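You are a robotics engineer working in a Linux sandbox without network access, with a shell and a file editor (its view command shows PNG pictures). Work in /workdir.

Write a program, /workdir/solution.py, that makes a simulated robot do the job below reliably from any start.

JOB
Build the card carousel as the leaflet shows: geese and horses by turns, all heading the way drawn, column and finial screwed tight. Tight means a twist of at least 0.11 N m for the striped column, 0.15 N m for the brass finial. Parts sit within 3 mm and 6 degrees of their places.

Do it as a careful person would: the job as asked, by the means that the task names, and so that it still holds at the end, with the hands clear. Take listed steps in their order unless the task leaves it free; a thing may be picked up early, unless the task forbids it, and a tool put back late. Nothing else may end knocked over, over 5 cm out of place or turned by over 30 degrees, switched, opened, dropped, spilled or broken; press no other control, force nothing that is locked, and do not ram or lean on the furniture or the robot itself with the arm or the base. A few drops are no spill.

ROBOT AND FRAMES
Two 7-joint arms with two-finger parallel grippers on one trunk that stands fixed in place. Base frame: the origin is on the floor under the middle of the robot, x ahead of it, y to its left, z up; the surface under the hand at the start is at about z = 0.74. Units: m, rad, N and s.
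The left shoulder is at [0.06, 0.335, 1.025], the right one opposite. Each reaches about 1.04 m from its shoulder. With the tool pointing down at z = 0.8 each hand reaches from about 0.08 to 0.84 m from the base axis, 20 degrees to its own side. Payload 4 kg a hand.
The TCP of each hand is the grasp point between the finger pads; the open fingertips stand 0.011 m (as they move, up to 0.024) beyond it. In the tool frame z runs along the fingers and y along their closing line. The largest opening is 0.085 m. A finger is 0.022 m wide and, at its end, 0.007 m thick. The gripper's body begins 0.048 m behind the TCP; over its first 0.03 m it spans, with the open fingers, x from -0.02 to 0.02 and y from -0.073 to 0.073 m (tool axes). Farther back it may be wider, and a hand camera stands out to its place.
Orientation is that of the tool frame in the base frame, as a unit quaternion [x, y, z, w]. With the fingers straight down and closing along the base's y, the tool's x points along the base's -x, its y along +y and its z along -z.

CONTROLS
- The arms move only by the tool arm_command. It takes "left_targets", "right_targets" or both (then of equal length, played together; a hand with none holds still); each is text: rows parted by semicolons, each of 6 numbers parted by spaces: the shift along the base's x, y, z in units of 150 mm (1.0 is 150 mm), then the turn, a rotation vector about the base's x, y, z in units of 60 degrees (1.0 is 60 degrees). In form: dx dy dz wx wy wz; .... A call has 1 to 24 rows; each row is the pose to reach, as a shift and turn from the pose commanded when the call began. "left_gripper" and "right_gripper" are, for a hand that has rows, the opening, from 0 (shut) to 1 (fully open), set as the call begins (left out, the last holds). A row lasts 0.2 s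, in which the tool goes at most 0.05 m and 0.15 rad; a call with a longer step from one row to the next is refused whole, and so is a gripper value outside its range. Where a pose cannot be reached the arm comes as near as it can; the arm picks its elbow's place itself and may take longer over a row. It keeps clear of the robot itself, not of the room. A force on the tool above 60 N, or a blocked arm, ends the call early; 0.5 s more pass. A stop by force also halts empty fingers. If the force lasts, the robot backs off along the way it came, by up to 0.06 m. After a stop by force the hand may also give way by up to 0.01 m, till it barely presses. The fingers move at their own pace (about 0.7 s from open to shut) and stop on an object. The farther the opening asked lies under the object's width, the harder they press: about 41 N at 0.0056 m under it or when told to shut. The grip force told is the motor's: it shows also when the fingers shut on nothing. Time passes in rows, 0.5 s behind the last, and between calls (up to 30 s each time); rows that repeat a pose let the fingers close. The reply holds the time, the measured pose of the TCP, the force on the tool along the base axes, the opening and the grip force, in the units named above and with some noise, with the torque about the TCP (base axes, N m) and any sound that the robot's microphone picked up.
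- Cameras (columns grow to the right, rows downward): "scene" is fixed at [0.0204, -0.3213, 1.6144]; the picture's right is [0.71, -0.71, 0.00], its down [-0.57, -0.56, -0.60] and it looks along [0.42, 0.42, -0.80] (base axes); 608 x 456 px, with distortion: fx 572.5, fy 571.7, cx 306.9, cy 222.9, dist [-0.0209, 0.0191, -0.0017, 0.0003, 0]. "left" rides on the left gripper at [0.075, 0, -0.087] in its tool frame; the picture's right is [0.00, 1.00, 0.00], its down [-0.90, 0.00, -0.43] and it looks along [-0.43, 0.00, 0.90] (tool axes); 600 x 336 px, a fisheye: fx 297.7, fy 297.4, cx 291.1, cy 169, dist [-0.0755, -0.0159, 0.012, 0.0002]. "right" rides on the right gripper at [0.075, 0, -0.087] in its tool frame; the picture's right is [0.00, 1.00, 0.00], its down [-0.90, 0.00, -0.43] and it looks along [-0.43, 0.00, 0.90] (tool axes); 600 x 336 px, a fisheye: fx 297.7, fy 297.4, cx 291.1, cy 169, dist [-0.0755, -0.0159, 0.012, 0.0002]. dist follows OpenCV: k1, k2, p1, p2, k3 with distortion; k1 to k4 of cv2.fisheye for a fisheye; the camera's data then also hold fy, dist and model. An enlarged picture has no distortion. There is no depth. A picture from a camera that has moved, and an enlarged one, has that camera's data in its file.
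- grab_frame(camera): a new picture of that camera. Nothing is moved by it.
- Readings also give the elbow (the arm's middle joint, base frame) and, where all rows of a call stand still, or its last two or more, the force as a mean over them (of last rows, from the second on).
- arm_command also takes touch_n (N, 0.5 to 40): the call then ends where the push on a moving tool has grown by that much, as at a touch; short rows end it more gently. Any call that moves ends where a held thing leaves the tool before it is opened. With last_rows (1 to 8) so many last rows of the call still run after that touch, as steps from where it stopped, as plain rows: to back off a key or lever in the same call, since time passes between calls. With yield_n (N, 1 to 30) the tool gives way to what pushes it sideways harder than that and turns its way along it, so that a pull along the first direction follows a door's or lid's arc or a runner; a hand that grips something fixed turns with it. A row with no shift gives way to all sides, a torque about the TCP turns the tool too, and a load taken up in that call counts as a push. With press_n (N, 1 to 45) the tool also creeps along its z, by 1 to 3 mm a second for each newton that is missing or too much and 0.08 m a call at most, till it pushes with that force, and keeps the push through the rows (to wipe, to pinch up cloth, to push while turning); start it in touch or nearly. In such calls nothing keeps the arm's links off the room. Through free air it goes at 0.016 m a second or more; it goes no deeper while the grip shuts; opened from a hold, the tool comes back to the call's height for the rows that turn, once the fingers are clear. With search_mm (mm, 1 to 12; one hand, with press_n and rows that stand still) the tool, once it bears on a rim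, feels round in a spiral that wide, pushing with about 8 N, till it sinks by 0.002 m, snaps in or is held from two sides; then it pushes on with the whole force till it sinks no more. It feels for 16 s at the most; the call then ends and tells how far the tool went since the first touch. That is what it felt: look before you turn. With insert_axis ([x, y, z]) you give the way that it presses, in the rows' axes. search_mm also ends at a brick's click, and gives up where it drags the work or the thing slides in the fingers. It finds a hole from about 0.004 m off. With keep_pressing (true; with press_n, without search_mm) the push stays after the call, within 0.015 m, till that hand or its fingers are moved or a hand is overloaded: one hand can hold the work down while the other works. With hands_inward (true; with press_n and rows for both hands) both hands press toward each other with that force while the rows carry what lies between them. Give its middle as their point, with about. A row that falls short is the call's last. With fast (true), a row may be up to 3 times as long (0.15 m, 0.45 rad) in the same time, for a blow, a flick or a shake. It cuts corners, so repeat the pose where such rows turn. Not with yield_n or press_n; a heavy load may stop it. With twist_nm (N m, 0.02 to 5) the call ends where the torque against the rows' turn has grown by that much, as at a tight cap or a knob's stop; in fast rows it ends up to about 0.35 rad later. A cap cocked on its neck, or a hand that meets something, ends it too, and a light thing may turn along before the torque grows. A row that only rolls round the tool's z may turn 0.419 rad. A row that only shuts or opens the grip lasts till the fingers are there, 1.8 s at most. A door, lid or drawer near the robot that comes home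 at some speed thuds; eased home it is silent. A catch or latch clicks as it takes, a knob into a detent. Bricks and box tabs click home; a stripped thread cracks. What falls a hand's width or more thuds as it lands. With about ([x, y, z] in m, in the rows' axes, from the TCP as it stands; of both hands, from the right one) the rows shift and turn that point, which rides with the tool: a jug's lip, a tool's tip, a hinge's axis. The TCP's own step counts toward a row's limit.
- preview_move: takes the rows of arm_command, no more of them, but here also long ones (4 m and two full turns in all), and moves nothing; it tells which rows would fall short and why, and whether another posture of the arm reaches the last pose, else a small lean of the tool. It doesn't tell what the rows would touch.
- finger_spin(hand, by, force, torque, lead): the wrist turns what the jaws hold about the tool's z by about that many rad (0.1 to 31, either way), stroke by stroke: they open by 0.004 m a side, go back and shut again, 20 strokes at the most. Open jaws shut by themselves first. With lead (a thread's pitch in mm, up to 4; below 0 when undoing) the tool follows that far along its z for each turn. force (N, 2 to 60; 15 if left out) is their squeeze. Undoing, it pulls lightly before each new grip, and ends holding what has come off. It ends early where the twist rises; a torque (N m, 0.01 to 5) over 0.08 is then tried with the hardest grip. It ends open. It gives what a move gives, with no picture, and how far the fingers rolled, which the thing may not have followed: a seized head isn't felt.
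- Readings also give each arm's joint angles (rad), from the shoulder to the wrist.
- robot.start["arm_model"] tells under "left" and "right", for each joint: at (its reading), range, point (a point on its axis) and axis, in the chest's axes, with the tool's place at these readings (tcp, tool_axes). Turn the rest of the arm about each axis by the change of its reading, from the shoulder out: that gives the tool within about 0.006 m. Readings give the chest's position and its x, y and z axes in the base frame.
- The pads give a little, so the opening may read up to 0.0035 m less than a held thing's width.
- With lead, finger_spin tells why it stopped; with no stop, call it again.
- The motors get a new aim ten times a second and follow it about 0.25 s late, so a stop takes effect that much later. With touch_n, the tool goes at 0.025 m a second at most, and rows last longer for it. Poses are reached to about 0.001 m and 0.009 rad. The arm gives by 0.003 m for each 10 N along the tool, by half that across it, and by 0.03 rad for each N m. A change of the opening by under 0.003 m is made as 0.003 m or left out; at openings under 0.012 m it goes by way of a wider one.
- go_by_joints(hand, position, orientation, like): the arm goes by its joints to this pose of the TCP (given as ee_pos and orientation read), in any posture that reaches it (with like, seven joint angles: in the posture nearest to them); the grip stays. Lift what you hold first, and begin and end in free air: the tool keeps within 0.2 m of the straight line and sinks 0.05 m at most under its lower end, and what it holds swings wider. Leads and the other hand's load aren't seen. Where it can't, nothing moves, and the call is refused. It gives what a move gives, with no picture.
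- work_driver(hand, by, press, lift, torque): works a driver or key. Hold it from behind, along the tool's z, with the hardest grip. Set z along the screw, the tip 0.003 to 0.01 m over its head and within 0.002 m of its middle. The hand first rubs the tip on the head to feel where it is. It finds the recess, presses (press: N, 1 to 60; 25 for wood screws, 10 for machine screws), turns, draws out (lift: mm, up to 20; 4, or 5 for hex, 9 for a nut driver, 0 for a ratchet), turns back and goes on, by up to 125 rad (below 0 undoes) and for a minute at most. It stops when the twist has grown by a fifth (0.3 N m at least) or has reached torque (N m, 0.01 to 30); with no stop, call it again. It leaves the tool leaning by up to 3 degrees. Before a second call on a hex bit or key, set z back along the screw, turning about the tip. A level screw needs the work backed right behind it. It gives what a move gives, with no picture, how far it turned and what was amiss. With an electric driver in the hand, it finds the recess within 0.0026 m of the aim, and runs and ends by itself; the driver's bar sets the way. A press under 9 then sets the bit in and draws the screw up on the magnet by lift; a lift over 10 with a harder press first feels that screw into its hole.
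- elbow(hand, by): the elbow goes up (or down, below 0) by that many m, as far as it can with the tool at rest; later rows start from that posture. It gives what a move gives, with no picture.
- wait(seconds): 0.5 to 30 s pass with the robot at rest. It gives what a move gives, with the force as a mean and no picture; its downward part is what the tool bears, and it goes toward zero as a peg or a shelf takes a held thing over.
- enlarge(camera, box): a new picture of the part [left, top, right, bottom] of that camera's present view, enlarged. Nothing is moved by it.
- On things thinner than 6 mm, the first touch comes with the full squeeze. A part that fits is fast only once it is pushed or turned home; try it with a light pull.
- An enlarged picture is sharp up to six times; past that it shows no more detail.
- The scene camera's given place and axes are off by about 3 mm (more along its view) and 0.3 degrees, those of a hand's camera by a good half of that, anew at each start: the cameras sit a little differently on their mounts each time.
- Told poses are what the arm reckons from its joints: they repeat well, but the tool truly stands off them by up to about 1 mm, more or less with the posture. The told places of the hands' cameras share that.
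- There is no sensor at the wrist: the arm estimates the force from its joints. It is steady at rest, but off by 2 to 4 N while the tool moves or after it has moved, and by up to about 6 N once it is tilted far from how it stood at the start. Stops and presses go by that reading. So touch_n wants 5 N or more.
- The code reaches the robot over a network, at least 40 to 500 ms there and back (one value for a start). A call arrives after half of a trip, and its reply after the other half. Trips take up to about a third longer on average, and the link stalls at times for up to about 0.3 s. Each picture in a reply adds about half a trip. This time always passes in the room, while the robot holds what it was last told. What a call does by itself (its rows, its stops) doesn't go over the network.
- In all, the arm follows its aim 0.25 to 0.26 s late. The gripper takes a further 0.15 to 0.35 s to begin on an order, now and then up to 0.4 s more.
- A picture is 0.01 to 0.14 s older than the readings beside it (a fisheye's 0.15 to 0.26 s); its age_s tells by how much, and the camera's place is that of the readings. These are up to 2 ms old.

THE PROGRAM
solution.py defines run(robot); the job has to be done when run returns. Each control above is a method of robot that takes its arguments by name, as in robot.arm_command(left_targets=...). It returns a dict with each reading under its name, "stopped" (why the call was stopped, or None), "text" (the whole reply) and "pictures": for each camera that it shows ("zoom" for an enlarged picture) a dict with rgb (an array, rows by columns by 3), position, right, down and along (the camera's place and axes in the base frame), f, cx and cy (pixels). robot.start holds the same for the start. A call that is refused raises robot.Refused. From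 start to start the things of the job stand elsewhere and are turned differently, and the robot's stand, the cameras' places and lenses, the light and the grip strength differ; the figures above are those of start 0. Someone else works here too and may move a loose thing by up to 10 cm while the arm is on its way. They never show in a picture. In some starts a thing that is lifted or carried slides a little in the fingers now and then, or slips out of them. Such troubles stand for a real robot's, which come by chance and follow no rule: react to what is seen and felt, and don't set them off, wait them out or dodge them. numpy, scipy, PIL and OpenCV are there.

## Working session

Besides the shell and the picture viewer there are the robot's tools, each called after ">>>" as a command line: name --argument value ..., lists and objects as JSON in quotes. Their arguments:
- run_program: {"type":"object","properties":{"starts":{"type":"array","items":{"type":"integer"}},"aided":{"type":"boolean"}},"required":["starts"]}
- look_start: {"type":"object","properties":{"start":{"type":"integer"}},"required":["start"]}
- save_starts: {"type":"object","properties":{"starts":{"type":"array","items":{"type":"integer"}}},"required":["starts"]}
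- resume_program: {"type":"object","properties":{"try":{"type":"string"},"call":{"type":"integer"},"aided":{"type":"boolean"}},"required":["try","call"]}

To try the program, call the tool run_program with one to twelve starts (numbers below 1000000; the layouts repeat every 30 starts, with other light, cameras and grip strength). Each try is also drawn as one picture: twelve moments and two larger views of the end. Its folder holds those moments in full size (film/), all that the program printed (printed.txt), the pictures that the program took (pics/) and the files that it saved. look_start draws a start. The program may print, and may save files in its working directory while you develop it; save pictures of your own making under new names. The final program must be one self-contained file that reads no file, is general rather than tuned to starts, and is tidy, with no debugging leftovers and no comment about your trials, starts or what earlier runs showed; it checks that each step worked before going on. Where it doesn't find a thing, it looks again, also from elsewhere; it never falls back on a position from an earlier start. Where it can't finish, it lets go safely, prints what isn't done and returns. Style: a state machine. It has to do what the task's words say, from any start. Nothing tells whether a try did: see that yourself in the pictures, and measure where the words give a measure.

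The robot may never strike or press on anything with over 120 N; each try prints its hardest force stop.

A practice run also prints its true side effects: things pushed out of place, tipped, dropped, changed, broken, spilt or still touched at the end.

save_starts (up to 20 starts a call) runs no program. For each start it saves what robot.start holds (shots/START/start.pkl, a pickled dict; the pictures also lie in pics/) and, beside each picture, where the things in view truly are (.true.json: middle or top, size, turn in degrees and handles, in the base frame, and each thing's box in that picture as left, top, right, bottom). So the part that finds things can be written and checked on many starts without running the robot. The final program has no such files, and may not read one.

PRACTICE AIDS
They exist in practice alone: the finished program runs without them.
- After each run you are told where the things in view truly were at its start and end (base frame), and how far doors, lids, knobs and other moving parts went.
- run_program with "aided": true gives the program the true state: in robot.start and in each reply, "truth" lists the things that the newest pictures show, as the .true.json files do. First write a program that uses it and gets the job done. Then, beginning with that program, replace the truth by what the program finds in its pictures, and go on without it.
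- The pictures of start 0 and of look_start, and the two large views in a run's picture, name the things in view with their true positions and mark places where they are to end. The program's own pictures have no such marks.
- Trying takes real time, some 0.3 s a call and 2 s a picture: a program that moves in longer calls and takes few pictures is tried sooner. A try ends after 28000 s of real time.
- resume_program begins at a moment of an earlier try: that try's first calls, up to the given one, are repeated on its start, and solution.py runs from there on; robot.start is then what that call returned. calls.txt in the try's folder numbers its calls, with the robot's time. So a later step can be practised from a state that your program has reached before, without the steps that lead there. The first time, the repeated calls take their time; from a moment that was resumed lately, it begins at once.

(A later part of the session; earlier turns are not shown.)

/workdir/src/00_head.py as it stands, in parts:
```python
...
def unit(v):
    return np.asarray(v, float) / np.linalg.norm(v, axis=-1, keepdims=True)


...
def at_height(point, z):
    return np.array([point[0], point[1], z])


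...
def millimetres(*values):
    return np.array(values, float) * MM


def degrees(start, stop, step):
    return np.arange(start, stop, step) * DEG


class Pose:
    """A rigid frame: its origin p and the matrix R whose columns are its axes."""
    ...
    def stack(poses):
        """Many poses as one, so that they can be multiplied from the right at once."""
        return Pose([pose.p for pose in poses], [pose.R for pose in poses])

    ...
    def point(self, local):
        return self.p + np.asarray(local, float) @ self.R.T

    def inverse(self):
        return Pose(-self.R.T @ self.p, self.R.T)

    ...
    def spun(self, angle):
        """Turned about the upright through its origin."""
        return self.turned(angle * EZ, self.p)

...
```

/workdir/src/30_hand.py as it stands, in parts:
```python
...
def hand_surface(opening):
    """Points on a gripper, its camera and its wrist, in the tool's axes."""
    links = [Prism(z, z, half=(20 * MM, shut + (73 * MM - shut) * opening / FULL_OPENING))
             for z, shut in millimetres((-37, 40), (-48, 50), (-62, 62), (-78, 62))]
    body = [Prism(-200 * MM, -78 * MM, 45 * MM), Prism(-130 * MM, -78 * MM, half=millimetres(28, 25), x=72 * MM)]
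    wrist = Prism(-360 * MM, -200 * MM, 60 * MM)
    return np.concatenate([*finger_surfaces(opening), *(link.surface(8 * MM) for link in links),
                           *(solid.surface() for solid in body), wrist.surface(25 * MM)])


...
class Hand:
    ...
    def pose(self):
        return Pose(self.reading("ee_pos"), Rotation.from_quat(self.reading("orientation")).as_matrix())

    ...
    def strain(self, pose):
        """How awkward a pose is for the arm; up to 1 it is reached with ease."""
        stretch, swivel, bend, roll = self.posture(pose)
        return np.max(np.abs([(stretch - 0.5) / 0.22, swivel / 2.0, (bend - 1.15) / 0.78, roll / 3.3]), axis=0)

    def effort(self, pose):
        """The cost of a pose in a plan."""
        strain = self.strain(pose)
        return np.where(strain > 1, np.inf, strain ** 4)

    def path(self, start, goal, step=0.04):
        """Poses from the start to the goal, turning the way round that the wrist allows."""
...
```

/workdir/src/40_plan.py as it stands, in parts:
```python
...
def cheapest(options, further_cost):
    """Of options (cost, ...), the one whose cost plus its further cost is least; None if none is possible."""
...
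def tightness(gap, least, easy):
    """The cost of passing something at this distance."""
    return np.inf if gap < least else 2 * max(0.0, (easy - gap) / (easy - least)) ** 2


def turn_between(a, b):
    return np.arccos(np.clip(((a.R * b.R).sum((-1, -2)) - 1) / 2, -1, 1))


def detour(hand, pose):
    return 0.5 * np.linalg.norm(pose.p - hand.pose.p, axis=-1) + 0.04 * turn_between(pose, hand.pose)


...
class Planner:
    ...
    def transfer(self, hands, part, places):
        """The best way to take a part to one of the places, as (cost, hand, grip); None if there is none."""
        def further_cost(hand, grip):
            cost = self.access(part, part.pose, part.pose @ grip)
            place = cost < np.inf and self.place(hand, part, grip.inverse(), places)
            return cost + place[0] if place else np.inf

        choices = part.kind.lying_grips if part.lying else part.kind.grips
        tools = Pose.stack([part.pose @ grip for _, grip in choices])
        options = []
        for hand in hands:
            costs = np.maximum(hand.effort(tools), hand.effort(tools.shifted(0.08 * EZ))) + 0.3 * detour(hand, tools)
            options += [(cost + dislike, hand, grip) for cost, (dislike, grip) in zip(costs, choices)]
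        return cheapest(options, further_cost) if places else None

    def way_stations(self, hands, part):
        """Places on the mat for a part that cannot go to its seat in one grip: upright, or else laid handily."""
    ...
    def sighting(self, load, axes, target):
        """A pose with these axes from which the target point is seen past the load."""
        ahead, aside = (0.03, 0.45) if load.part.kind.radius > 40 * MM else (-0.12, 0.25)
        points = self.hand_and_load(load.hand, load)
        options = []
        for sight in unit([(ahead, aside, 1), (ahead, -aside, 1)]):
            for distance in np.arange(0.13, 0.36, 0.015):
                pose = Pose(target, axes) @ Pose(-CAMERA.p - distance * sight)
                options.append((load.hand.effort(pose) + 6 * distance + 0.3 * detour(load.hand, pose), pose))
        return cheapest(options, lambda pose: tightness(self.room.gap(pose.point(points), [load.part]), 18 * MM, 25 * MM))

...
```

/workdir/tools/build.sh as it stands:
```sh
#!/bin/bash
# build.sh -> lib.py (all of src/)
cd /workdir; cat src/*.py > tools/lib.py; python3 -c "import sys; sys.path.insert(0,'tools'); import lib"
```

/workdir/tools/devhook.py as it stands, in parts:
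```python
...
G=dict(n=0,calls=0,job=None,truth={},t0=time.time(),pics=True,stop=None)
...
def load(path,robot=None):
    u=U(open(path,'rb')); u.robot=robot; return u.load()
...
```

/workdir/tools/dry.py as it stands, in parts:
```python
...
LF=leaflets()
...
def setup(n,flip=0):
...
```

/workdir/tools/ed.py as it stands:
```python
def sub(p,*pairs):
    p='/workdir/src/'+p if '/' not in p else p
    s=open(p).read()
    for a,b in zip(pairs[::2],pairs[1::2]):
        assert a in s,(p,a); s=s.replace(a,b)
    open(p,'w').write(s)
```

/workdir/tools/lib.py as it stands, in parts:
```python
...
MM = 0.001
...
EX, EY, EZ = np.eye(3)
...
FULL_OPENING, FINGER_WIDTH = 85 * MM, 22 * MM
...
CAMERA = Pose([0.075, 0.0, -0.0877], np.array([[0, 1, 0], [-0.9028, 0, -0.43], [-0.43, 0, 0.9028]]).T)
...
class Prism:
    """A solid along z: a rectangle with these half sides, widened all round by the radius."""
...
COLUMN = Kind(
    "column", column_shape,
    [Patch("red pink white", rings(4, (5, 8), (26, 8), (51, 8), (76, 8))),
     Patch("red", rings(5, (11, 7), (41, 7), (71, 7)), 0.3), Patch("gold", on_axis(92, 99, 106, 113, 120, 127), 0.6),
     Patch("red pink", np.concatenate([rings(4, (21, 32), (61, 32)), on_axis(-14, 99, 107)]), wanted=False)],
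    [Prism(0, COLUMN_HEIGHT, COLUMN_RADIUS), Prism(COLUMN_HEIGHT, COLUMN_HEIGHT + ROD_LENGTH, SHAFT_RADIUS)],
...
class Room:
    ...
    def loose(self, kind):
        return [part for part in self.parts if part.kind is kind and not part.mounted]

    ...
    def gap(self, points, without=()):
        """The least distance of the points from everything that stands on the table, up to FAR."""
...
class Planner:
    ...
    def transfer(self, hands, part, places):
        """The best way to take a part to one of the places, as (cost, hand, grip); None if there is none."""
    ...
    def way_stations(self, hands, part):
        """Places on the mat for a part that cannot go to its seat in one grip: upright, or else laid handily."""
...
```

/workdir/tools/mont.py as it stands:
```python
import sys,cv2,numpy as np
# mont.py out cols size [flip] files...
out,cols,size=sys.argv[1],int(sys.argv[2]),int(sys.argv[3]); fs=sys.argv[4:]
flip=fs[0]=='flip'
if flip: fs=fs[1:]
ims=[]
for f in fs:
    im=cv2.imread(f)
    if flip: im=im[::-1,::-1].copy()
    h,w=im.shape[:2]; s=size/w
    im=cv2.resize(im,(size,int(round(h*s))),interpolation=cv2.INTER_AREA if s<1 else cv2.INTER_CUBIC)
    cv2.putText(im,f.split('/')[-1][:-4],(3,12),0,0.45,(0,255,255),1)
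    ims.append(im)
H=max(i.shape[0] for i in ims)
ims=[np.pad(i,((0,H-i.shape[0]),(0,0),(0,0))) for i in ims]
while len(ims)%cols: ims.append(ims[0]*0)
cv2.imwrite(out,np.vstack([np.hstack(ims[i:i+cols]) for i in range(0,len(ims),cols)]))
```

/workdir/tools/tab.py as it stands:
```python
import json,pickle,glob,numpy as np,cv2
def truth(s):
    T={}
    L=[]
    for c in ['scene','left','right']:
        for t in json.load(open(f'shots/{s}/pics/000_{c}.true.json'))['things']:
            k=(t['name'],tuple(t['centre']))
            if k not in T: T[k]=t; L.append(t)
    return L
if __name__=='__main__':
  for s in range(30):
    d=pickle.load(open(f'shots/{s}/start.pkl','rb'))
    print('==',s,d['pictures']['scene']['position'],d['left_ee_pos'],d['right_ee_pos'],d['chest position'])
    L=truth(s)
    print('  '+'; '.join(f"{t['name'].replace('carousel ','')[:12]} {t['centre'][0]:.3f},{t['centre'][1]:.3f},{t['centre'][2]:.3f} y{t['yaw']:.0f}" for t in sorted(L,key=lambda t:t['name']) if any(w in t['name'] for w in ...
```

```bash
cd /workdir && python3 - <<'E'
import sys; sys.path.insert(0,'tools')
from ed import sub
sub('30_hand.py','(bend - 1.15) / 0.78','(bend - 1.1) / 0.85','half=(20 * MM, shut + (73 * MM - shut) * opening / FULL_OPENING))','half=(15 * MM, shut + (73 * MM - shut) * opening / FULL_OPENING))',
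'''    body = [Prism(-200 * MM, -78 * MM, 45 * MM),''','''    body = [Prism(-78 * MM, -37 * MM, half=millimetres(20, 38)), Prism(-200 * MM, -78 * MM, 45 * MM),
           ''')
E
tools/build.sh; (timeout 570 python3 tools/dry.py $(seq 0 14) > /tmp/d1.txt 2>&1 & timeout 570 python3 tools/dry.py $(seq 15 29) > /tmp/d2.txt 2>&1; wait); cat /tmp/d1.txt /tmp/d2.txt | grep -E "NO|HIGH"; cat > /tmp/m.py <<'E'
import sys; sys.path.insert(0,'/workdir/tools')
from dry import *
np.set_printoptions(precision=3,suppress=True,linewidth=200)
for n in range(30):
  for flip in (0,1):
    job=setup(n,flip); room=job.room; part=room.loose(COLUMN)[0]
    if not part.lying: continue
    for p in room.parts[:3]: p.mounted=True; p.pose=Pose(at_height(room.carousel.p,p.kind.seat))
    plan=job.planner.transfer(job.hands,part,job.planner.way_stations(job.hands,part))
    if not plan or plan[0]>3.5: print(n,flip,n in LF,part.middle,part.pose.R[:,2],'gap',room.gap(part.pose.point(COLUMN.surface),[part]),room.leaflet.inverse().point(part.pose.point(58*MM*EZ)),plan and plan[0])
E
python3 /tmp/m.py
```

```text
 4 |was r0.5 |dec r0.1 |col l1.3^ r0.2 |goo r0.5 |goo r0.7 |goo r1.5 |hor r0.5 |hor r0.5 |hor r1.6 NOSIGHT |can r0.2 |fin r1.0 |fla r0.5 2s
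14 |was l0.6 |dec l0.4 |col l0.4 |goo r0.7 |goo l1.3 |goo r1.4 HIGH1.05 |hor r0.9 |hor r0.6 |hor r0.5 |can l0.4 |fin r0.8 |fla r0.4 1s
28 |was r0.3 |dec r0.5 |col NOPLAN |goo r0.1 |goo r0.2 |goo r0.7 |hor r0.1 |hor r0.2 |hor l0.6 |can l0.3 |fin l0.3 |fla r0.4 1s
3 0 True [0.627 0.179 0.755] [0.995 0.105 0.   ] gap 0.0 [-0.023  0.087  0.015] 3.528342258949771
28 0 False [0.74  0.135 0.755] [-0.998  0.07   0.   ] gap 0.0 [0.02  0.125 0.015] None
28 1 False [0.74  0.135 0.755] [ 0.998 -0.07   0.   ] gap 0.0 [0.005 0.127 0.015] None
```

```bash
cd /workdir && python3 - <<'E'
import sys; sys.path.insert(0,'tools')
from ed import sub
sub('40_plan.py','''        """A pose with these axes from which the target point is seen past the load."""''','''        """A pose from which the target point is seen past the load, with these axes if that can be."""''',
'''        options = []
        for sight in unit([(ahead, aside, 1), (ahead, -aside, 1)]):
            for distance in np.arange(0.13, 0.36, 0.015):
                pose = Pose(target, axes) @ Pose(-CAMERA.p - distance * sight)
                options.append((load.hand.effort(pose) + 6 * distance + 0.3 * detour(load.hand, pose), pose))
        return cheapest(options, lambda pose: tightness(self.room.gap(pose.point(points), [load.part]), 18 * MM, 25 * MM))
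''','''        poses = [Pose(target, axes).spun(yaw) @ Pose(-CAMERA.p - distance * sight) for yaw in degrees(-90, 91, 30)
                 for sight in unit([(ahead, aside, 1), (ahead, -aside, 1)]) for distance in np.arange(0.13, 0.36, 0.015)]
        stacked = Pose.stack(poses)
        costs = (load.hand.effort(stacked) + 0.3 * detour(load.hand, stacked) + 1.5 * turn_between(stacked, Pose(R=axes))
                 + 8 * np.linalg.norm((stacked @ CAMERA).p - target, axis=1))
        return cheapest(zip(costs, poses),
                        lambda pose: tightness(self.room.gap(pose.point(points), [load.part]), 18 * MM, 25 * MM))
''')
E
tools/build.sh; python3 tools/dry.py 4 14; cat > solution.py <<'E'
import sys; sys.path.insert(0,'/workdir/tools')
import devhook
def run(robot):
    devhook.G['stop']=lambda j: sum(j.troubles.values())>0
    devhook.run(robot)
E
```

```text
 4 |was r0.5 |dec r0.1 |col l1.3^ r0.2 |goo r0.5 |goo r0.9 |goo r1.4 |hor r0.4 |hor r0.5 |hor r0.9 |can r0.3 |fin r1.0 |fla r0.5 2s
14 |was l0.6 |dec l0.4 |col l0.4 |goo r0.5 |goo r0.6 |goo r1.4 |hor r1.7 |hor r0.6 |hor r1.0 |can l0.4 |fin r0.8 |fla r0.4 1s
```

>>> run_program --starts '[13]' --aided true

```text
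start 13: the program ran to its end; ended at 192 s after 107 calls; force stops 0; side effects: none; picture: runs/019_start13/film.png
truly, at the start (base frame, m): carousel base middle [0.467, -0.12, 0.78], turned -90.0 degrees; plastic washer middle [0.302, 0.016, 0.759], turned -90.0 degrees; carousel deck middle [0.289, 0.139, 0.762], turned -161.0 degrees; carousel goose middle [0.441, -0.275, 0.801], turned -90.0 degrees; carousel horse middle [0.441, -0.35, 0.801], turned -90.0 degrees; carousel goose middle [0.521, -0.425, 0.801], turned -90.0 degrees; carousel horse middle [0.521, -0.275, 0.801], turned -90.0 degrees; carousel goose middle [0.521, -0.35, 0.801], turned -90.0 degrees; carousel horse middle [0.441, -0.425, 0.801], turned -90.0 degrees; striped canopy middle [0.495, 0.145, 0.773], turned -90.0 degrees; pennant flag middle [0.331, -0.372, 0.777], turned -90.0 degrees; striped column middle [0.507, 0.015, 0.814], turned -90.0 degrees; brass finial middle [0.325, -0.162, 0.762], turned 128.0 degrees; carousel project board middle [0.412, -0.12, 0.751], turned -90.0 degrees; carousel leaflet middle [0.757, -0.12, 0.873], turned -88.0 degrees; scalloped mount middle [0.573, -0.665, 0.799], turned -90.0 degrees
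truly, at the end (base frame, m): carousel base middle [0.467, -0.12, 0.78], turned -90.0 degrees; plastic washer middle [0.466, -0.119, 0.771], turned -77.0 degrees; carousel deck middle [0.466, -0.119, 0.786], turned -101.0 degrees; carousel goose middle [0.441, -0.275, 0.801], turned -90.0 degrees; carousel horse middle [0.441, -0.35, 0.801], turned -90.0 degrees; carousel goose middle [0.521, -0.425, 0.801], turned -90.0 degrees; carousel horse middle [0.521, -0.275, 0.801], turned -90.0 degrees; carousel goose middle [0.521, -0.35, 0.801], turned -90.0 degrees; carousel horse middle [0.441, -0.425, 0.801], turned -90.0 degrees; striped canopy middle [0.495, 0.145, 0.773], turned -90.0 degrees; pennant flag middle [0.331, -0.372, 0.777], turned -90.0 degrees; striped column middle [0.507, 0.015, 0.814], turned -90.0 degrees; brass finial middle [0.325, -0.162, 0.762], turned 128.0 degrees; carousel project board middle [0.412, -0.12, 0.751], turned -90.0 degrees; carousel leaflet middle [0.757, -0.12, 0.873], turned -88.0 degrees
PICK, step 3: the column is not where it was seen
```

```bash
cd /workdir/runs/019_start13 && cut -c1-330 log.txt; python3 ../../tools/mont.py ../../out/m.png 5 320 $(ls f*.jpg | tail -15)
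```

```text
[0 0s] == SURVEY washer 0 t=0
[1 3s]       r {} p [ 337.1 -433.3 1062.9] F [2.1 0.4 0.5] Tz 0.05 w 85.3 g 0  ["right joints allow a turn about the tool's z of: [3.142, -2.793]"]
[2 4s]       r {} p [ 300.4 -450.  1070. ] F [1.4 1.4 0.1] Tz -0.14 w 85.3 g 0  ["right joints allow a turn about the tool's z of: [4.014, -3.491]"]
[3 7s]       l {} p [ 349.5  165.5 1034.9] F [-1.9 -0.5 -0.2] Tz 0.01 w 85.3 g 0  ["left joints allow a turn about the tool's z of: [3.491, -2.618]"]
[4 8s]       l {} p [ 345.5  170.5 1031.9] F [-0.9 -1.  -0.9] Tz -0.12 w 85.3 g 0  ["left joints allow a turn about the tool's z of: [3.491, -2.443]"]
[6 10s]       l {} p [ 389.8  161.1 1009.1] F [-1.9 -0.5 -1.8] Tz -0.11 w 85.3 g 0  ["left joints allow a turn about the tool's z of: [4.363, -1.745]"]
[8 12s]       l {} p [ 559.8  165.3 1006.5] F [-0.8 -0.6 -2.7] Tz -0.09 w 85.3 g 0  ["left joints allow a turn about the tool's z of: [4.538, -3.316]"]
[10 15s]       l {} p [ 473.1  374.9 1008.3] F [-0.9 -1.1 -0.4] Tz 0.11 w 85.3 g 0  ["left joints allow a turn about the tool's z of: [3.491, -4.189]"]
[12 17s]       l {} p [ 299.4  449.8 1070.4] F [-0.4  0.1 -0.2] Tz -0.17 w 85.3 g 0  ["left joints allow a turn about the tool's z of: [1.92, -5.411]"]
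[13 18s]       r {} p [ 345.  -169.7 1032.6] F [-0.1 -0.2  0.7] Tz 0.00 w 85.3 g 0  ["right joints allow a turn about the tool's z of: [2.443, -3.491]"]
[15 21s]       r {} p [ 390.4 -162.3 1008.4] F [0.7 2.  1.1] Tz -0.13 w 85.3 g 0  ["right joints allow a turn about the tool's z of: [1.745, -4.363]"]
[17 23s]       r {} p [ 560.  -165.1 1006.3] F [ 1.1  1.7 -1.3] Tz -0.10 w 85.3 g 0  ["right joints allow a turn about the tool's z of: [3.316, -4.538]"]
[19 25s]       r {} p [ 472.8 -374.9 1009.3] F [-0.6  0.3  1.6] Tz -0.15 w 85.3 g 0  ["right joints allow a turn about the tool's z of: [4.189, -3.491]"]
[20 32s]    mat [ 413. -117.  749.] 0 leaflet [ 663. -123.  740.] 1 base [ 467. -117.  780.]; washer [303.  17. 759.]; deck [289. 139. 762.]; column [507.  11. 814.]; goose [ 523. -353.  801.]; goose [ 521. -423.  801.]; goose [ 443. -275.  801.]; horse [ 523. -275.  801.]; horse [ 439. -349.  801.]; horse [ 443. -425.  801.]; c
[20 32s] == CALIBRATE washer 0 t=36
[21 36s]       r {} p [ 300.2 -449.9 1069.7] F [1.9 0.3 0.7] Tz -0.10 w 85.3 g 0  ["right joints allow a turn about the tool's z of: [5.411, -1.92]"]
[22 39s]       l {} p [ 478.3 -114.2  881. ] F [0.3 0.6 0.5] Tz 0.02 w 85.3 g 0  ["left joints allow a turn about the tool's z of: [1.571, -5.585]"]
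[23 39s]    f001_washer_calibrate sup 0.99 p [ 468.4 -119.3  749.5] d [ 1.4 -2.3  0.5] loc [ 1.4 -2.3  0.5] rot [ 0.  -0.5  0. ]
[24 41s]       l {} p [ 434.6 -134.1  877. ] F [-1.2 -0.5 -0.6] Tz 0.02 w 85.3 g 0  ["left joints allow a turn about the tool's z of: [2.094, -5.236]"]
[25 42s]    f002_washer_calibrate sup 0.98 p [ 468.5 -118.8  750.3] d [ 1.5 -1.8  1.3] loc [ 1.5 -1.8  1.3] rot [ 0.  -0.5  0. ]
[26 44s]       l {} p [471.5 -76.8 874.2] F [-0.9 -1.  -0.9] Tz -0.04 w 85.3 g 0  ["left joints allow a turn about the tool's z of: [2.793, -4.712]"]
[27 44s]    f003_washer_calibrate sup 1.00 p [ 466.5 -118.6  749.2] d [-0.5 -1.6  0.2] loc [-0.5 -1.6  0.2] rot [-0.2 -1.3  0. ]
[28 46s]       l {} p [ 458.3 -108.8  881.7] F [-1.1  0.3 -0.9] Tz -0.02 w 85.3 g 0  ["left joints allow a turn about the tool's z of: [3.84, -3.316]"]
[29 47s]    f004_washer_calibrate sup 1.00 p [ 465.4 -118.8  749.5] d [-1.6 -1.8  0.5] loc [-1.6 -1.8  0.5] rot [-0.2  0.3  0. ]
[30 49s]       l {} p [ 427.8 -128.2  875.5] F [ 0.2 -0.1 -1.6] Tz -0.08 w 85.3 g 0  ["left joints allow a turn about the tool's z of: [5.061, -2.443]"]
[31 50s]    f005_washer_calibrate sup 0.96 p [ 465.8 -120.8  749. ] d [-1.2 -3.8  0. ] loc [-1.2 -3.8  0. ] rot [-0.  4.  0.]
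[32 52s]       l {} p [478.7 -82.7 875.8] F [-1.5 -0.8  0. ] Tz 0.09 w 85.3 g 0  ["left joints allow a turn about the tool's z of: [5.76, -1.745]"]
[33 52s]    f006_washer_calibrate sup 0.98 p [ 465.8 -122.2  750.5] d [-1.2 -5.2  1.5] loc [-1.2 -5.2  1.5] rot [-0.5  0.2  0. ]
[34 55s]       l {} p [ 299.3  450.7 1070. ] F [-1.5 -0.3 -0.5] Tz -0.03 w 85.3 g 0  ["left joints allow a turn about the tool's z of: [1.92, -5.411]"]
[35 58s]       r {} p [ 476.8 -126.5  881.3] F [1.5 0.  0.5] Tz 0.03 w 85.3 g 0  ["right joints allow a turn about the tool's z of: [6.109, -1.92]"]
[36 59s]    f007_washer_calibrate sup 1.00 p [ 467.5 -119.4  753.2] d [0.7 0.7 4.2] loc [0.7 0.7 4.2] rot [-0.2  0.1  0. ]
[37 60s]       r {} p [ 462.  -109.   882.1] F [1.9 1.8 1.1] Tz -0.05 w 85.3 g 0  ["right joints allow a turn about the tool's z of: [5.411, -2.618]"]
[38 61s]    f008_washer_calibrate sup 0.99 p [ 467.9 -118.7  753.2] d [1.1 1.4 4.2] loc [1.1 1.4 4.2] rot [-0.   0.1  0. ]
[39 62s]       r {} p [ 464.2 -131.5  881.7] F [2.1 0.3 0.3] Tz 0.04 w 85.3 g 0  ["right joints allow a turn about the tool's z of: [4.887, -3.142]"]
[40 63s]    f009_washer_calibrate sup 0.98 p [ 468.2 -119.2  753.1] d [1.5 0.9 4.1] loc [1.5 0.9 4.1] rot [ 0.1 -0.   0. ]
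[41 65s]       r {} p [ 455.4 -124.3  881.1] F [ 1.2 -0.6  0.4] Tz -0.02 w 85.3 g 0  ["right joints allow a turn about the tool's z of: [4.014, -4.189]"]
[42 65s]    f010_washer_calibrate sup 1.00 p [ 468.6 -119.5  753. ] d [1.8 0.6 4. ] loc [1.8 0.6 4. ] rot [ 0.  -0.1  0. ]
[43 67s]       r {} p [ 457.7 -113.2  882. ] F [ 1.6  0.9 -0.6] Tz 0.06 w 85.3 g 0  ["right joints allow a turn about the tool's z of: [2.967, -5.236]"]
[44 68s]    f011_washer_calibrate sup 1.00 p [ 468.1 -119.9  753. ] d [1.3 0.2 4. ] loc [1.3 0.2 4. ] rot [ 0.  -0.3  0. ]
[45 69s]       r {} p [ 465.3 -156.2  876.3] F [ 1.   0.2 -1. ] Tz 0.07 w 85.3 g 0  ["right joints allow a turn about the tool's z of: [1.92, -5.934]"]
[46 70s]    f012_washer_calibrate sup 0.95 p [ 468.2 -121.1  752.5] d [ 1.5 -1.   3.5] loc [ 1.5 -1.   3.5] rot [ 0.3 -0.2  0. ]
[46 76s]    mat [ 413. -117.  749.] 0 leaflet [ 663. -123.  740.] 1 base [ 469. -119.  780.]; washer [305.  17. 759.]; deck [291. 137. 762.]; column [509.  11. 814.]; goose [ 525. -351.  801.]; goose [ 521. -425.  801.]; goose [ 443. -275.  801.]; horse [ 523. -275.  801.]; horse [ 443. -349.  801.]; horse [ 445. -423.  801.]; c
[46 76s] == PICK washer 0 t=90
[47 80s]       r {} p [314.9   6.4 840.8] F [ 2.5 -0.3 -0.4] Tz 0.16 w 85.3 g 0  ["right joints allow a turn about the tool's z of: [2.443, -5.585]"]
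[48 81s]    f013_washer_measure sup 1.00 p [303.   16.3 756.3] d [-2.  -0.7 -0.7] loc [-2.  -0.7 -0.7] rot [0. 0. 0.]
[48 81s]    plan 0.38 right z [0.0, 0.0, -1.0] x [0.97, 0.26, 0.0]
[49 84s]       r {} p [303.   16.6 807. ] F [ 1.1 -0.8  0.8] Tz -0.13 w 85.3 g 0  ["right joints allow a turn about the tool's z of: [3.142, -4.887]"]
[50 85s]       r {'right_gripper': 0.5176470588235293} p [303.   16.5 807.1] F [ 1.  -0.8  0.8] Tz -0.14 w 44.4 g 0  ["right joints allow a turn about the tool's z of: [3.142, -4.887]"]
[51 86s]    f014_washer_measure sup 1.00 p [303.4  16.3 756.5] d [ 0.5 -0.   0.2] loc [ 0.5 -0.   0.2] rot [0. 0. 0.]
[52 86s]       r {} p [302.8  15.9 788.8] F [0.2 1.2 1.2] Tz 0.03 w 44.1 g 0  ["right joints allow a turn about the tool's z of: [3.316, -4.887]"]
[53 87s]       r {'touch_n': 10} p [303.7  16.5 780. ] F [2.7 0.4 1.4] Tz 0.08 w 44.1 g 0  ["right joints allow a turn about the tool's z of: [3.316, -4.887]"]
[54 89s]       r {'right_gripper': 0.29411764705882354} p [303.8  16.5 780.2] F [ 2.8 -0.5  0.2] Tz 0.05 w 30.7 g 19  ["right joints allow a turn about the tool's z of: [3.316, -4.887]"]
[55 92s]       r {} p [304.2  16.7 806.1] F [1.1 0.9 1.4] Tz -0.07 w 30.7 g 19  ["right joints allow a turn about the tool's z of: [3.142, -4.887]"]
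[55 92s] == MOUNT washer 0 t=112
[56 94s]       r {} p [ 400.9 -121.8  848.8] F [ 2.  -0.1  0.4] Tz 0.13 w 30.7 g 19  ["right joints allow a turn about the tool's z of: [4.189, -4.189]"]
[57 95s]    f015_washer_locate_carousel sup 1.00 p [ 468.6 -119.3    0. ] d [-0.4 -0.3  0. ] loc [-0.4 -0.3  0. ] rot [0. 0. 0.]
[58 97s]    f016_washer_measure_mouth sup 0.92 p [ 468.4 -119.1  812. ] d [-0.3  0.2  0. ] loc [-0.2  0.2  0. ] rot [0. 0. 0.]
[59 98s]       r {} p [ 468.9 -119.2  860.9] F [ 0.8  1.9 -0.2] Tz -0.02 w 30.7 g 19  ["right joints allow a turn about the tool's z of: [4.014, -4.014]"]
[60 99s]    f017_washer_measure_load sup 1.00 p [ 468.7 -120.   837.4] d [-0.  -0.6  0.2] loc [-0.2 -0.5  0.2] rot [-0.  -0.1  0. ]
[61 100s]       glance foot [468.57, -119.84, 837.44] bias [0.  0.1 0.1]
[62 103s]       r {} p [ 469.  -118.   843.5] F [1.9 0.  0.1] Tz -0.10 w 30.7 g 19  ["right joints allow a turn about the tool's z of: [4.014, -4.014]"]
[63 104s]       glance foot [468.76, -119.12, 819.89] bias [ 0.1 -0.3 -0. ]
[64 106s]       r {} p [ 467.8 -117.8  837.8] F [1.1 0.7 0.9] Tz -0.07 w 30.7 g 19  ["right joints allow a turn about the tool's z of: [4.014, -4.014]"]
[65 107s]       glance foot [467.93, -118.67, 814.07] bias [ 0.5 -0.1 -0.2]
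[66 109s]       r {} p [ 469.  -118.4  844.3] F [ 1.9 -0.1 -0.9] Tz 0.04 w 30.7 g 18  ["right joints allow a turn about the tool's z of: [4.014, -4.014]"]
[67 110s]       glance foot [469.05, -119.35, 820.45] bias [ 0.4 -0.2 -0.3]
[68 112s]       r {} p [ 468.4 -118.1  837.7] F [2.6 1.9 0.4] Tz -0.02 w 30.7 g 19  ["right joints allow a turn about the tool's z of: [4.014, -4.014]"]
[69 113s]       glance foot [468.31, -118.84, 813.97] bias [ 0.3  0.1 -0.2]
[70 123s]       r {'touch_n': 6} p [ 468.1 -118.3  814.9] F [1.3 0.1 0.6] Tz -0.14 w 30.7 g 19  ["right joints allow a turn about the tool's z of: [4.014, -4.014]"]
[71 134s]       r {'touch_n': 6} p [ 468.3 -118.3  793.2] F [ 1.1 -0.1  5.6] Tz -0.02 w 30.7 g 19  ["right joints allow a turn about the tool's z of: [4.014, -4.014]"]
[72 137s]       r {'touch_n': 6} p [ 468.3 -118.3  793.1] F [ 0.  -0.9 10. ] Tz -0.01 w 30.7 g 19  ["right joints allow a turn about the tool's z of: [4.014, -4.014]"]
[73 142s]       r {'right_gripper': 0.5176470588235293} p [ 468.1 -118.4  793.4] F [ 1.9 -0.6  1.1] Tz -0.06 w 43.5 g 0  ["right joints allow a turn about the tool's z of: [4.014, -4.014]"]
[74 143s]       r {} p [ 468.3 -118.1  816.5] F [ 2.   0.2 -0.2] Tz 0.06 w 44.1 g 0  ["right joints allow a turn about the tool's z of: [4.014, -4.014]"]
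[74 143s] == CHECK washer 0 t=141
[75 145s]       r {} p [ 480.5 -126.1  852.5] F [ 0.9 -1.5 -0.7] Tz -0.04 w 44.1 g 0  ["right joints allow a turn about the tool's z of: [2.793, -4.712]"]
[76 146s]    f018_washer_locate_carousel sup 0.88 p [ 467.6 -119.3    0. ] d [-1.  -0.1  0. ] loc [-1.  -0.1  0. ] rot [0. 0. 0.]
[77 147s]    f019_washer_check sup 0.89 p [ 467.4 -119.3  768.8] d [ 0.1 -0.1 -0.2] loc [ 0.  -0.1 -0.2] rot [ 0.1 -0.2  0. ]
[77 147s] == PICK deck 1 t=145
[78 149s]       r {} p [334.3 111.8 884.4] F [ 2.1 -1.6  1.1] Tz -0.11 w 43.5 g 0  ["right joints allow a turn about the tool's z of: [2.094, -5.236]"]
[79 150s]    f020_deck_measure sup 0.99 p [289.2 139.7 748.7] d [-1.8  2.7 -0.3] loc [ 0.8  3.1 -0.3] rot [ 0.   0.  -0.4]
[79 150s]    plan 0.09 right z [0.0, 0.0, -1.0] x [1.0, 0.07, 0.0]
[80 151s]       r {} p [289.9 139.3 822.6] F [ 1.2 -0.9 -0.3] Tz 0.07 w 44.1 g 0  ["right joints allow a turn about the tool's z of: [2.618, -4.887]"]
[81 152s]       r {'right_gripper': 0.49411764705882344} p [290.1 139.3 822.8] F [ 1.2 -0.9 -0.3] Tz 0.07 w 44.1 g 0  ["right joints allow a turn about the tool's z of: [2.618, -4.887]"]
[82 153s]    f021_deck_measure sup 0.97 p [289.5 139.3 748.9] d [ 0.3 -0.4  0.2] loc [-0.1 -0.4  0.2] rot [ 0.  0. -0.]
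[83 154s]       r {} p [289.6 139.7 802.9] F [ 1.2  0.2 -0.5] Tz 0.06 w 44.1 g 0  ["right joints allow a turn about the tool's z of: [2.618, -4.887]"]
[84 155s]       r {'touch_n': 10} p [289.2 139.  784.3] F [ 1.8 -0.5  1.3] Tz 0.11 w 43.5 g 0  ["right joints allow a turn about the tool's z of: [2.618, -4.887]"]
[85 157s]       r {'right_gripper': 0.27058823529411763} p [289.5 138.8 784.7] F [ 1.9 -1.   1.1] Tz 0.10 w 28.7 g 10  ["right joints allow a turn about the tool's z of: [2.618, -4.887]"]
[86 160s]       r {} p [289.3 139.1 809.7] F [0.9 0.4 0.3] Tz 0.00 w 28.7 g 11  ["right joints allow a turn about the tool's z of: [2.618, -4.887]"]
[86 160s] == MOUNT deck 1 t=159
[87 163s]       r {} p [ 376.8 -158.1  856.8] F [1.7 0.8 1.3] Tz 0.06 w 28.7 g 11  ["right joints allow a turn about the tool's z of: [4.887, -3.665]"]
[88 164s]    f022_deck_locate_carousel sup 0.93 p [ 467.  -119.2    0. ] d [-0.6  0.1  0. ] loc [-0.6  0.1  0. ] rot [0. 0. 0.]
[89 165s]    f023_deck_measure_mouth sup 0.89 p [ 467.4 -119.4  812. ] d [ 0.3 -0.2  0. ] loc [-0.2 -0.3  0. ] rot [0. 0. 0.]
[90 166s]       r {} p [ 376.  -157.6  876.6] F [2.1 0.6 0.3] Tz -0.07 w 28.7 g 11  ["right joints allow a turn about the tool's z of: [4.887, -3.84]"]
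[91 168s]       r {} p [ 467.5 -119.2  876.7] F [ 0.4 -0.5 -1. ] Tz -0.02 w 28.4 g 10  ["right joints allow a turn about the tool's z of: [4.538, -3.491]"]
[92 169s]       r {} p [ 467.6 -119.4  873. ] F [-0.7 -0.3  0.3] Tz -0.09 w 28.4 g 10  ["right joints allow a turn about the tool's z of: [4.538, -3.491]"]
[93 170s]    f024_deck_measure_load sup 0.78 p [ 467.9 -120.1  837. ] d [-0.  -0.8  0.1] loc [-0.8  0.2  0.1] rot [ 0.3  0.1 -0. ]
[94 171s]       glance foot [467.87, -120.21, 836.98] bias [ 0.4 -0.1 -0.2]
[95 173s]       r {} p [ 467.2 -118.8  856.1] F [-0.7  2.1  0.1] Tz 0.04 w 28.4 g 10  ["right joints allow a turn about the tool's z of: [4.538, -3.491]"]
[96 174s]       glance foot [467.33, -119.91, 819.99] bias [ 0.2 -0.4 -0.3]
[97 176s]       r {} p [ 467.2 -118.5  850.4] F [2.7 0.2 0. ] Tz 0.02 w 28.4 g 9  ["right joints allow a turn about the tool's z of: [4.538, -3.491]"]
[98 177s]       glance foot [467.43, -119.41, 814.29] bias [ 0.3 -0.2 -0.3]
[99 185s]       r {'touch_n': 6} p [ 467.3 -118.4  826.9] F [2.8 0.3 1.1] Tz 0.03 w 28.4 g 10  ["right joints allow a turn about the tool's z of: [4.538, -3.491]"]
[100 194s]       r {'touch_n': 6} p [ 467.7 -118.2  808.4] F [ 2.7 -1.4  1.4] Tz 0.02 w 28.4 g 10 stopped in row 22 (right hand): the force on the tool changed by as much as was asked; the ["right joints allow a turn about the tool's z of: [4.538, -3.491]"]
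[101 197s]       r {'right_gripper': 0.49411764705882344} p [ 467.7 -118.2  808.4] F [ 2.5 -1.2  0.9] Tz 0.02 w 41.5 g 0  ["right joints allow a turn about the tool's z of: [4.538, -3.491]"]
[102 198s]       r {} p [ 467.2 -117.7  846.8] F [1.  1.3 0.3] Tz 0.00 w 42.0 g 0  ["right joints allow a turn about the tool's z of: [4.538, -3.491]"]
[102 198s] == CHECK deck 1 t=186
[103 200s]       r {} p [ 485.7 -108.7  916.6] F [ 0.7 -0.9  0.9] Tz 0.03 w 42.0 g 0  ["right joints allow a turn about the tool's z of: [3.84, -3.84]"]
[104 200s]    f025_deck_locate_carousel sup 0.99 p [ 467.3 -119.     0. ] d [0.3 0.3 0. ] loc [0.3 0.3 0. ] rot [  0.    0.  -11.4]
[105 201s]    f026_deck_check sup 0.66 p [ 467.1 -118.9  772.5] d [-0.5  0.3 -0.5] loc [ 0.3  0.5 -0.5] rot [ 0.2 -0.  -0.8]
[105 201s] == PICK column 2 t=188
[106 203s]       r {} p [499.6 -28.  937.7] F [-0.6  0.  -0.4] Tz 0.10 w 42.0 g 0  ["right joints allow a turn about the tool's z of: [4.538, -3.142]"]
[107 204s]    f027_column_measure sup 0.42 p [506.1   4.2 749. ] d [-2.9 -6.8  0. ] loc [-2.9 -6.8  0. ] rot [0. 0. 0.]
[107 204s] !! TROUBLE the column is not where it was seen
[107 204s] == RECOVER column 2 t=192
```

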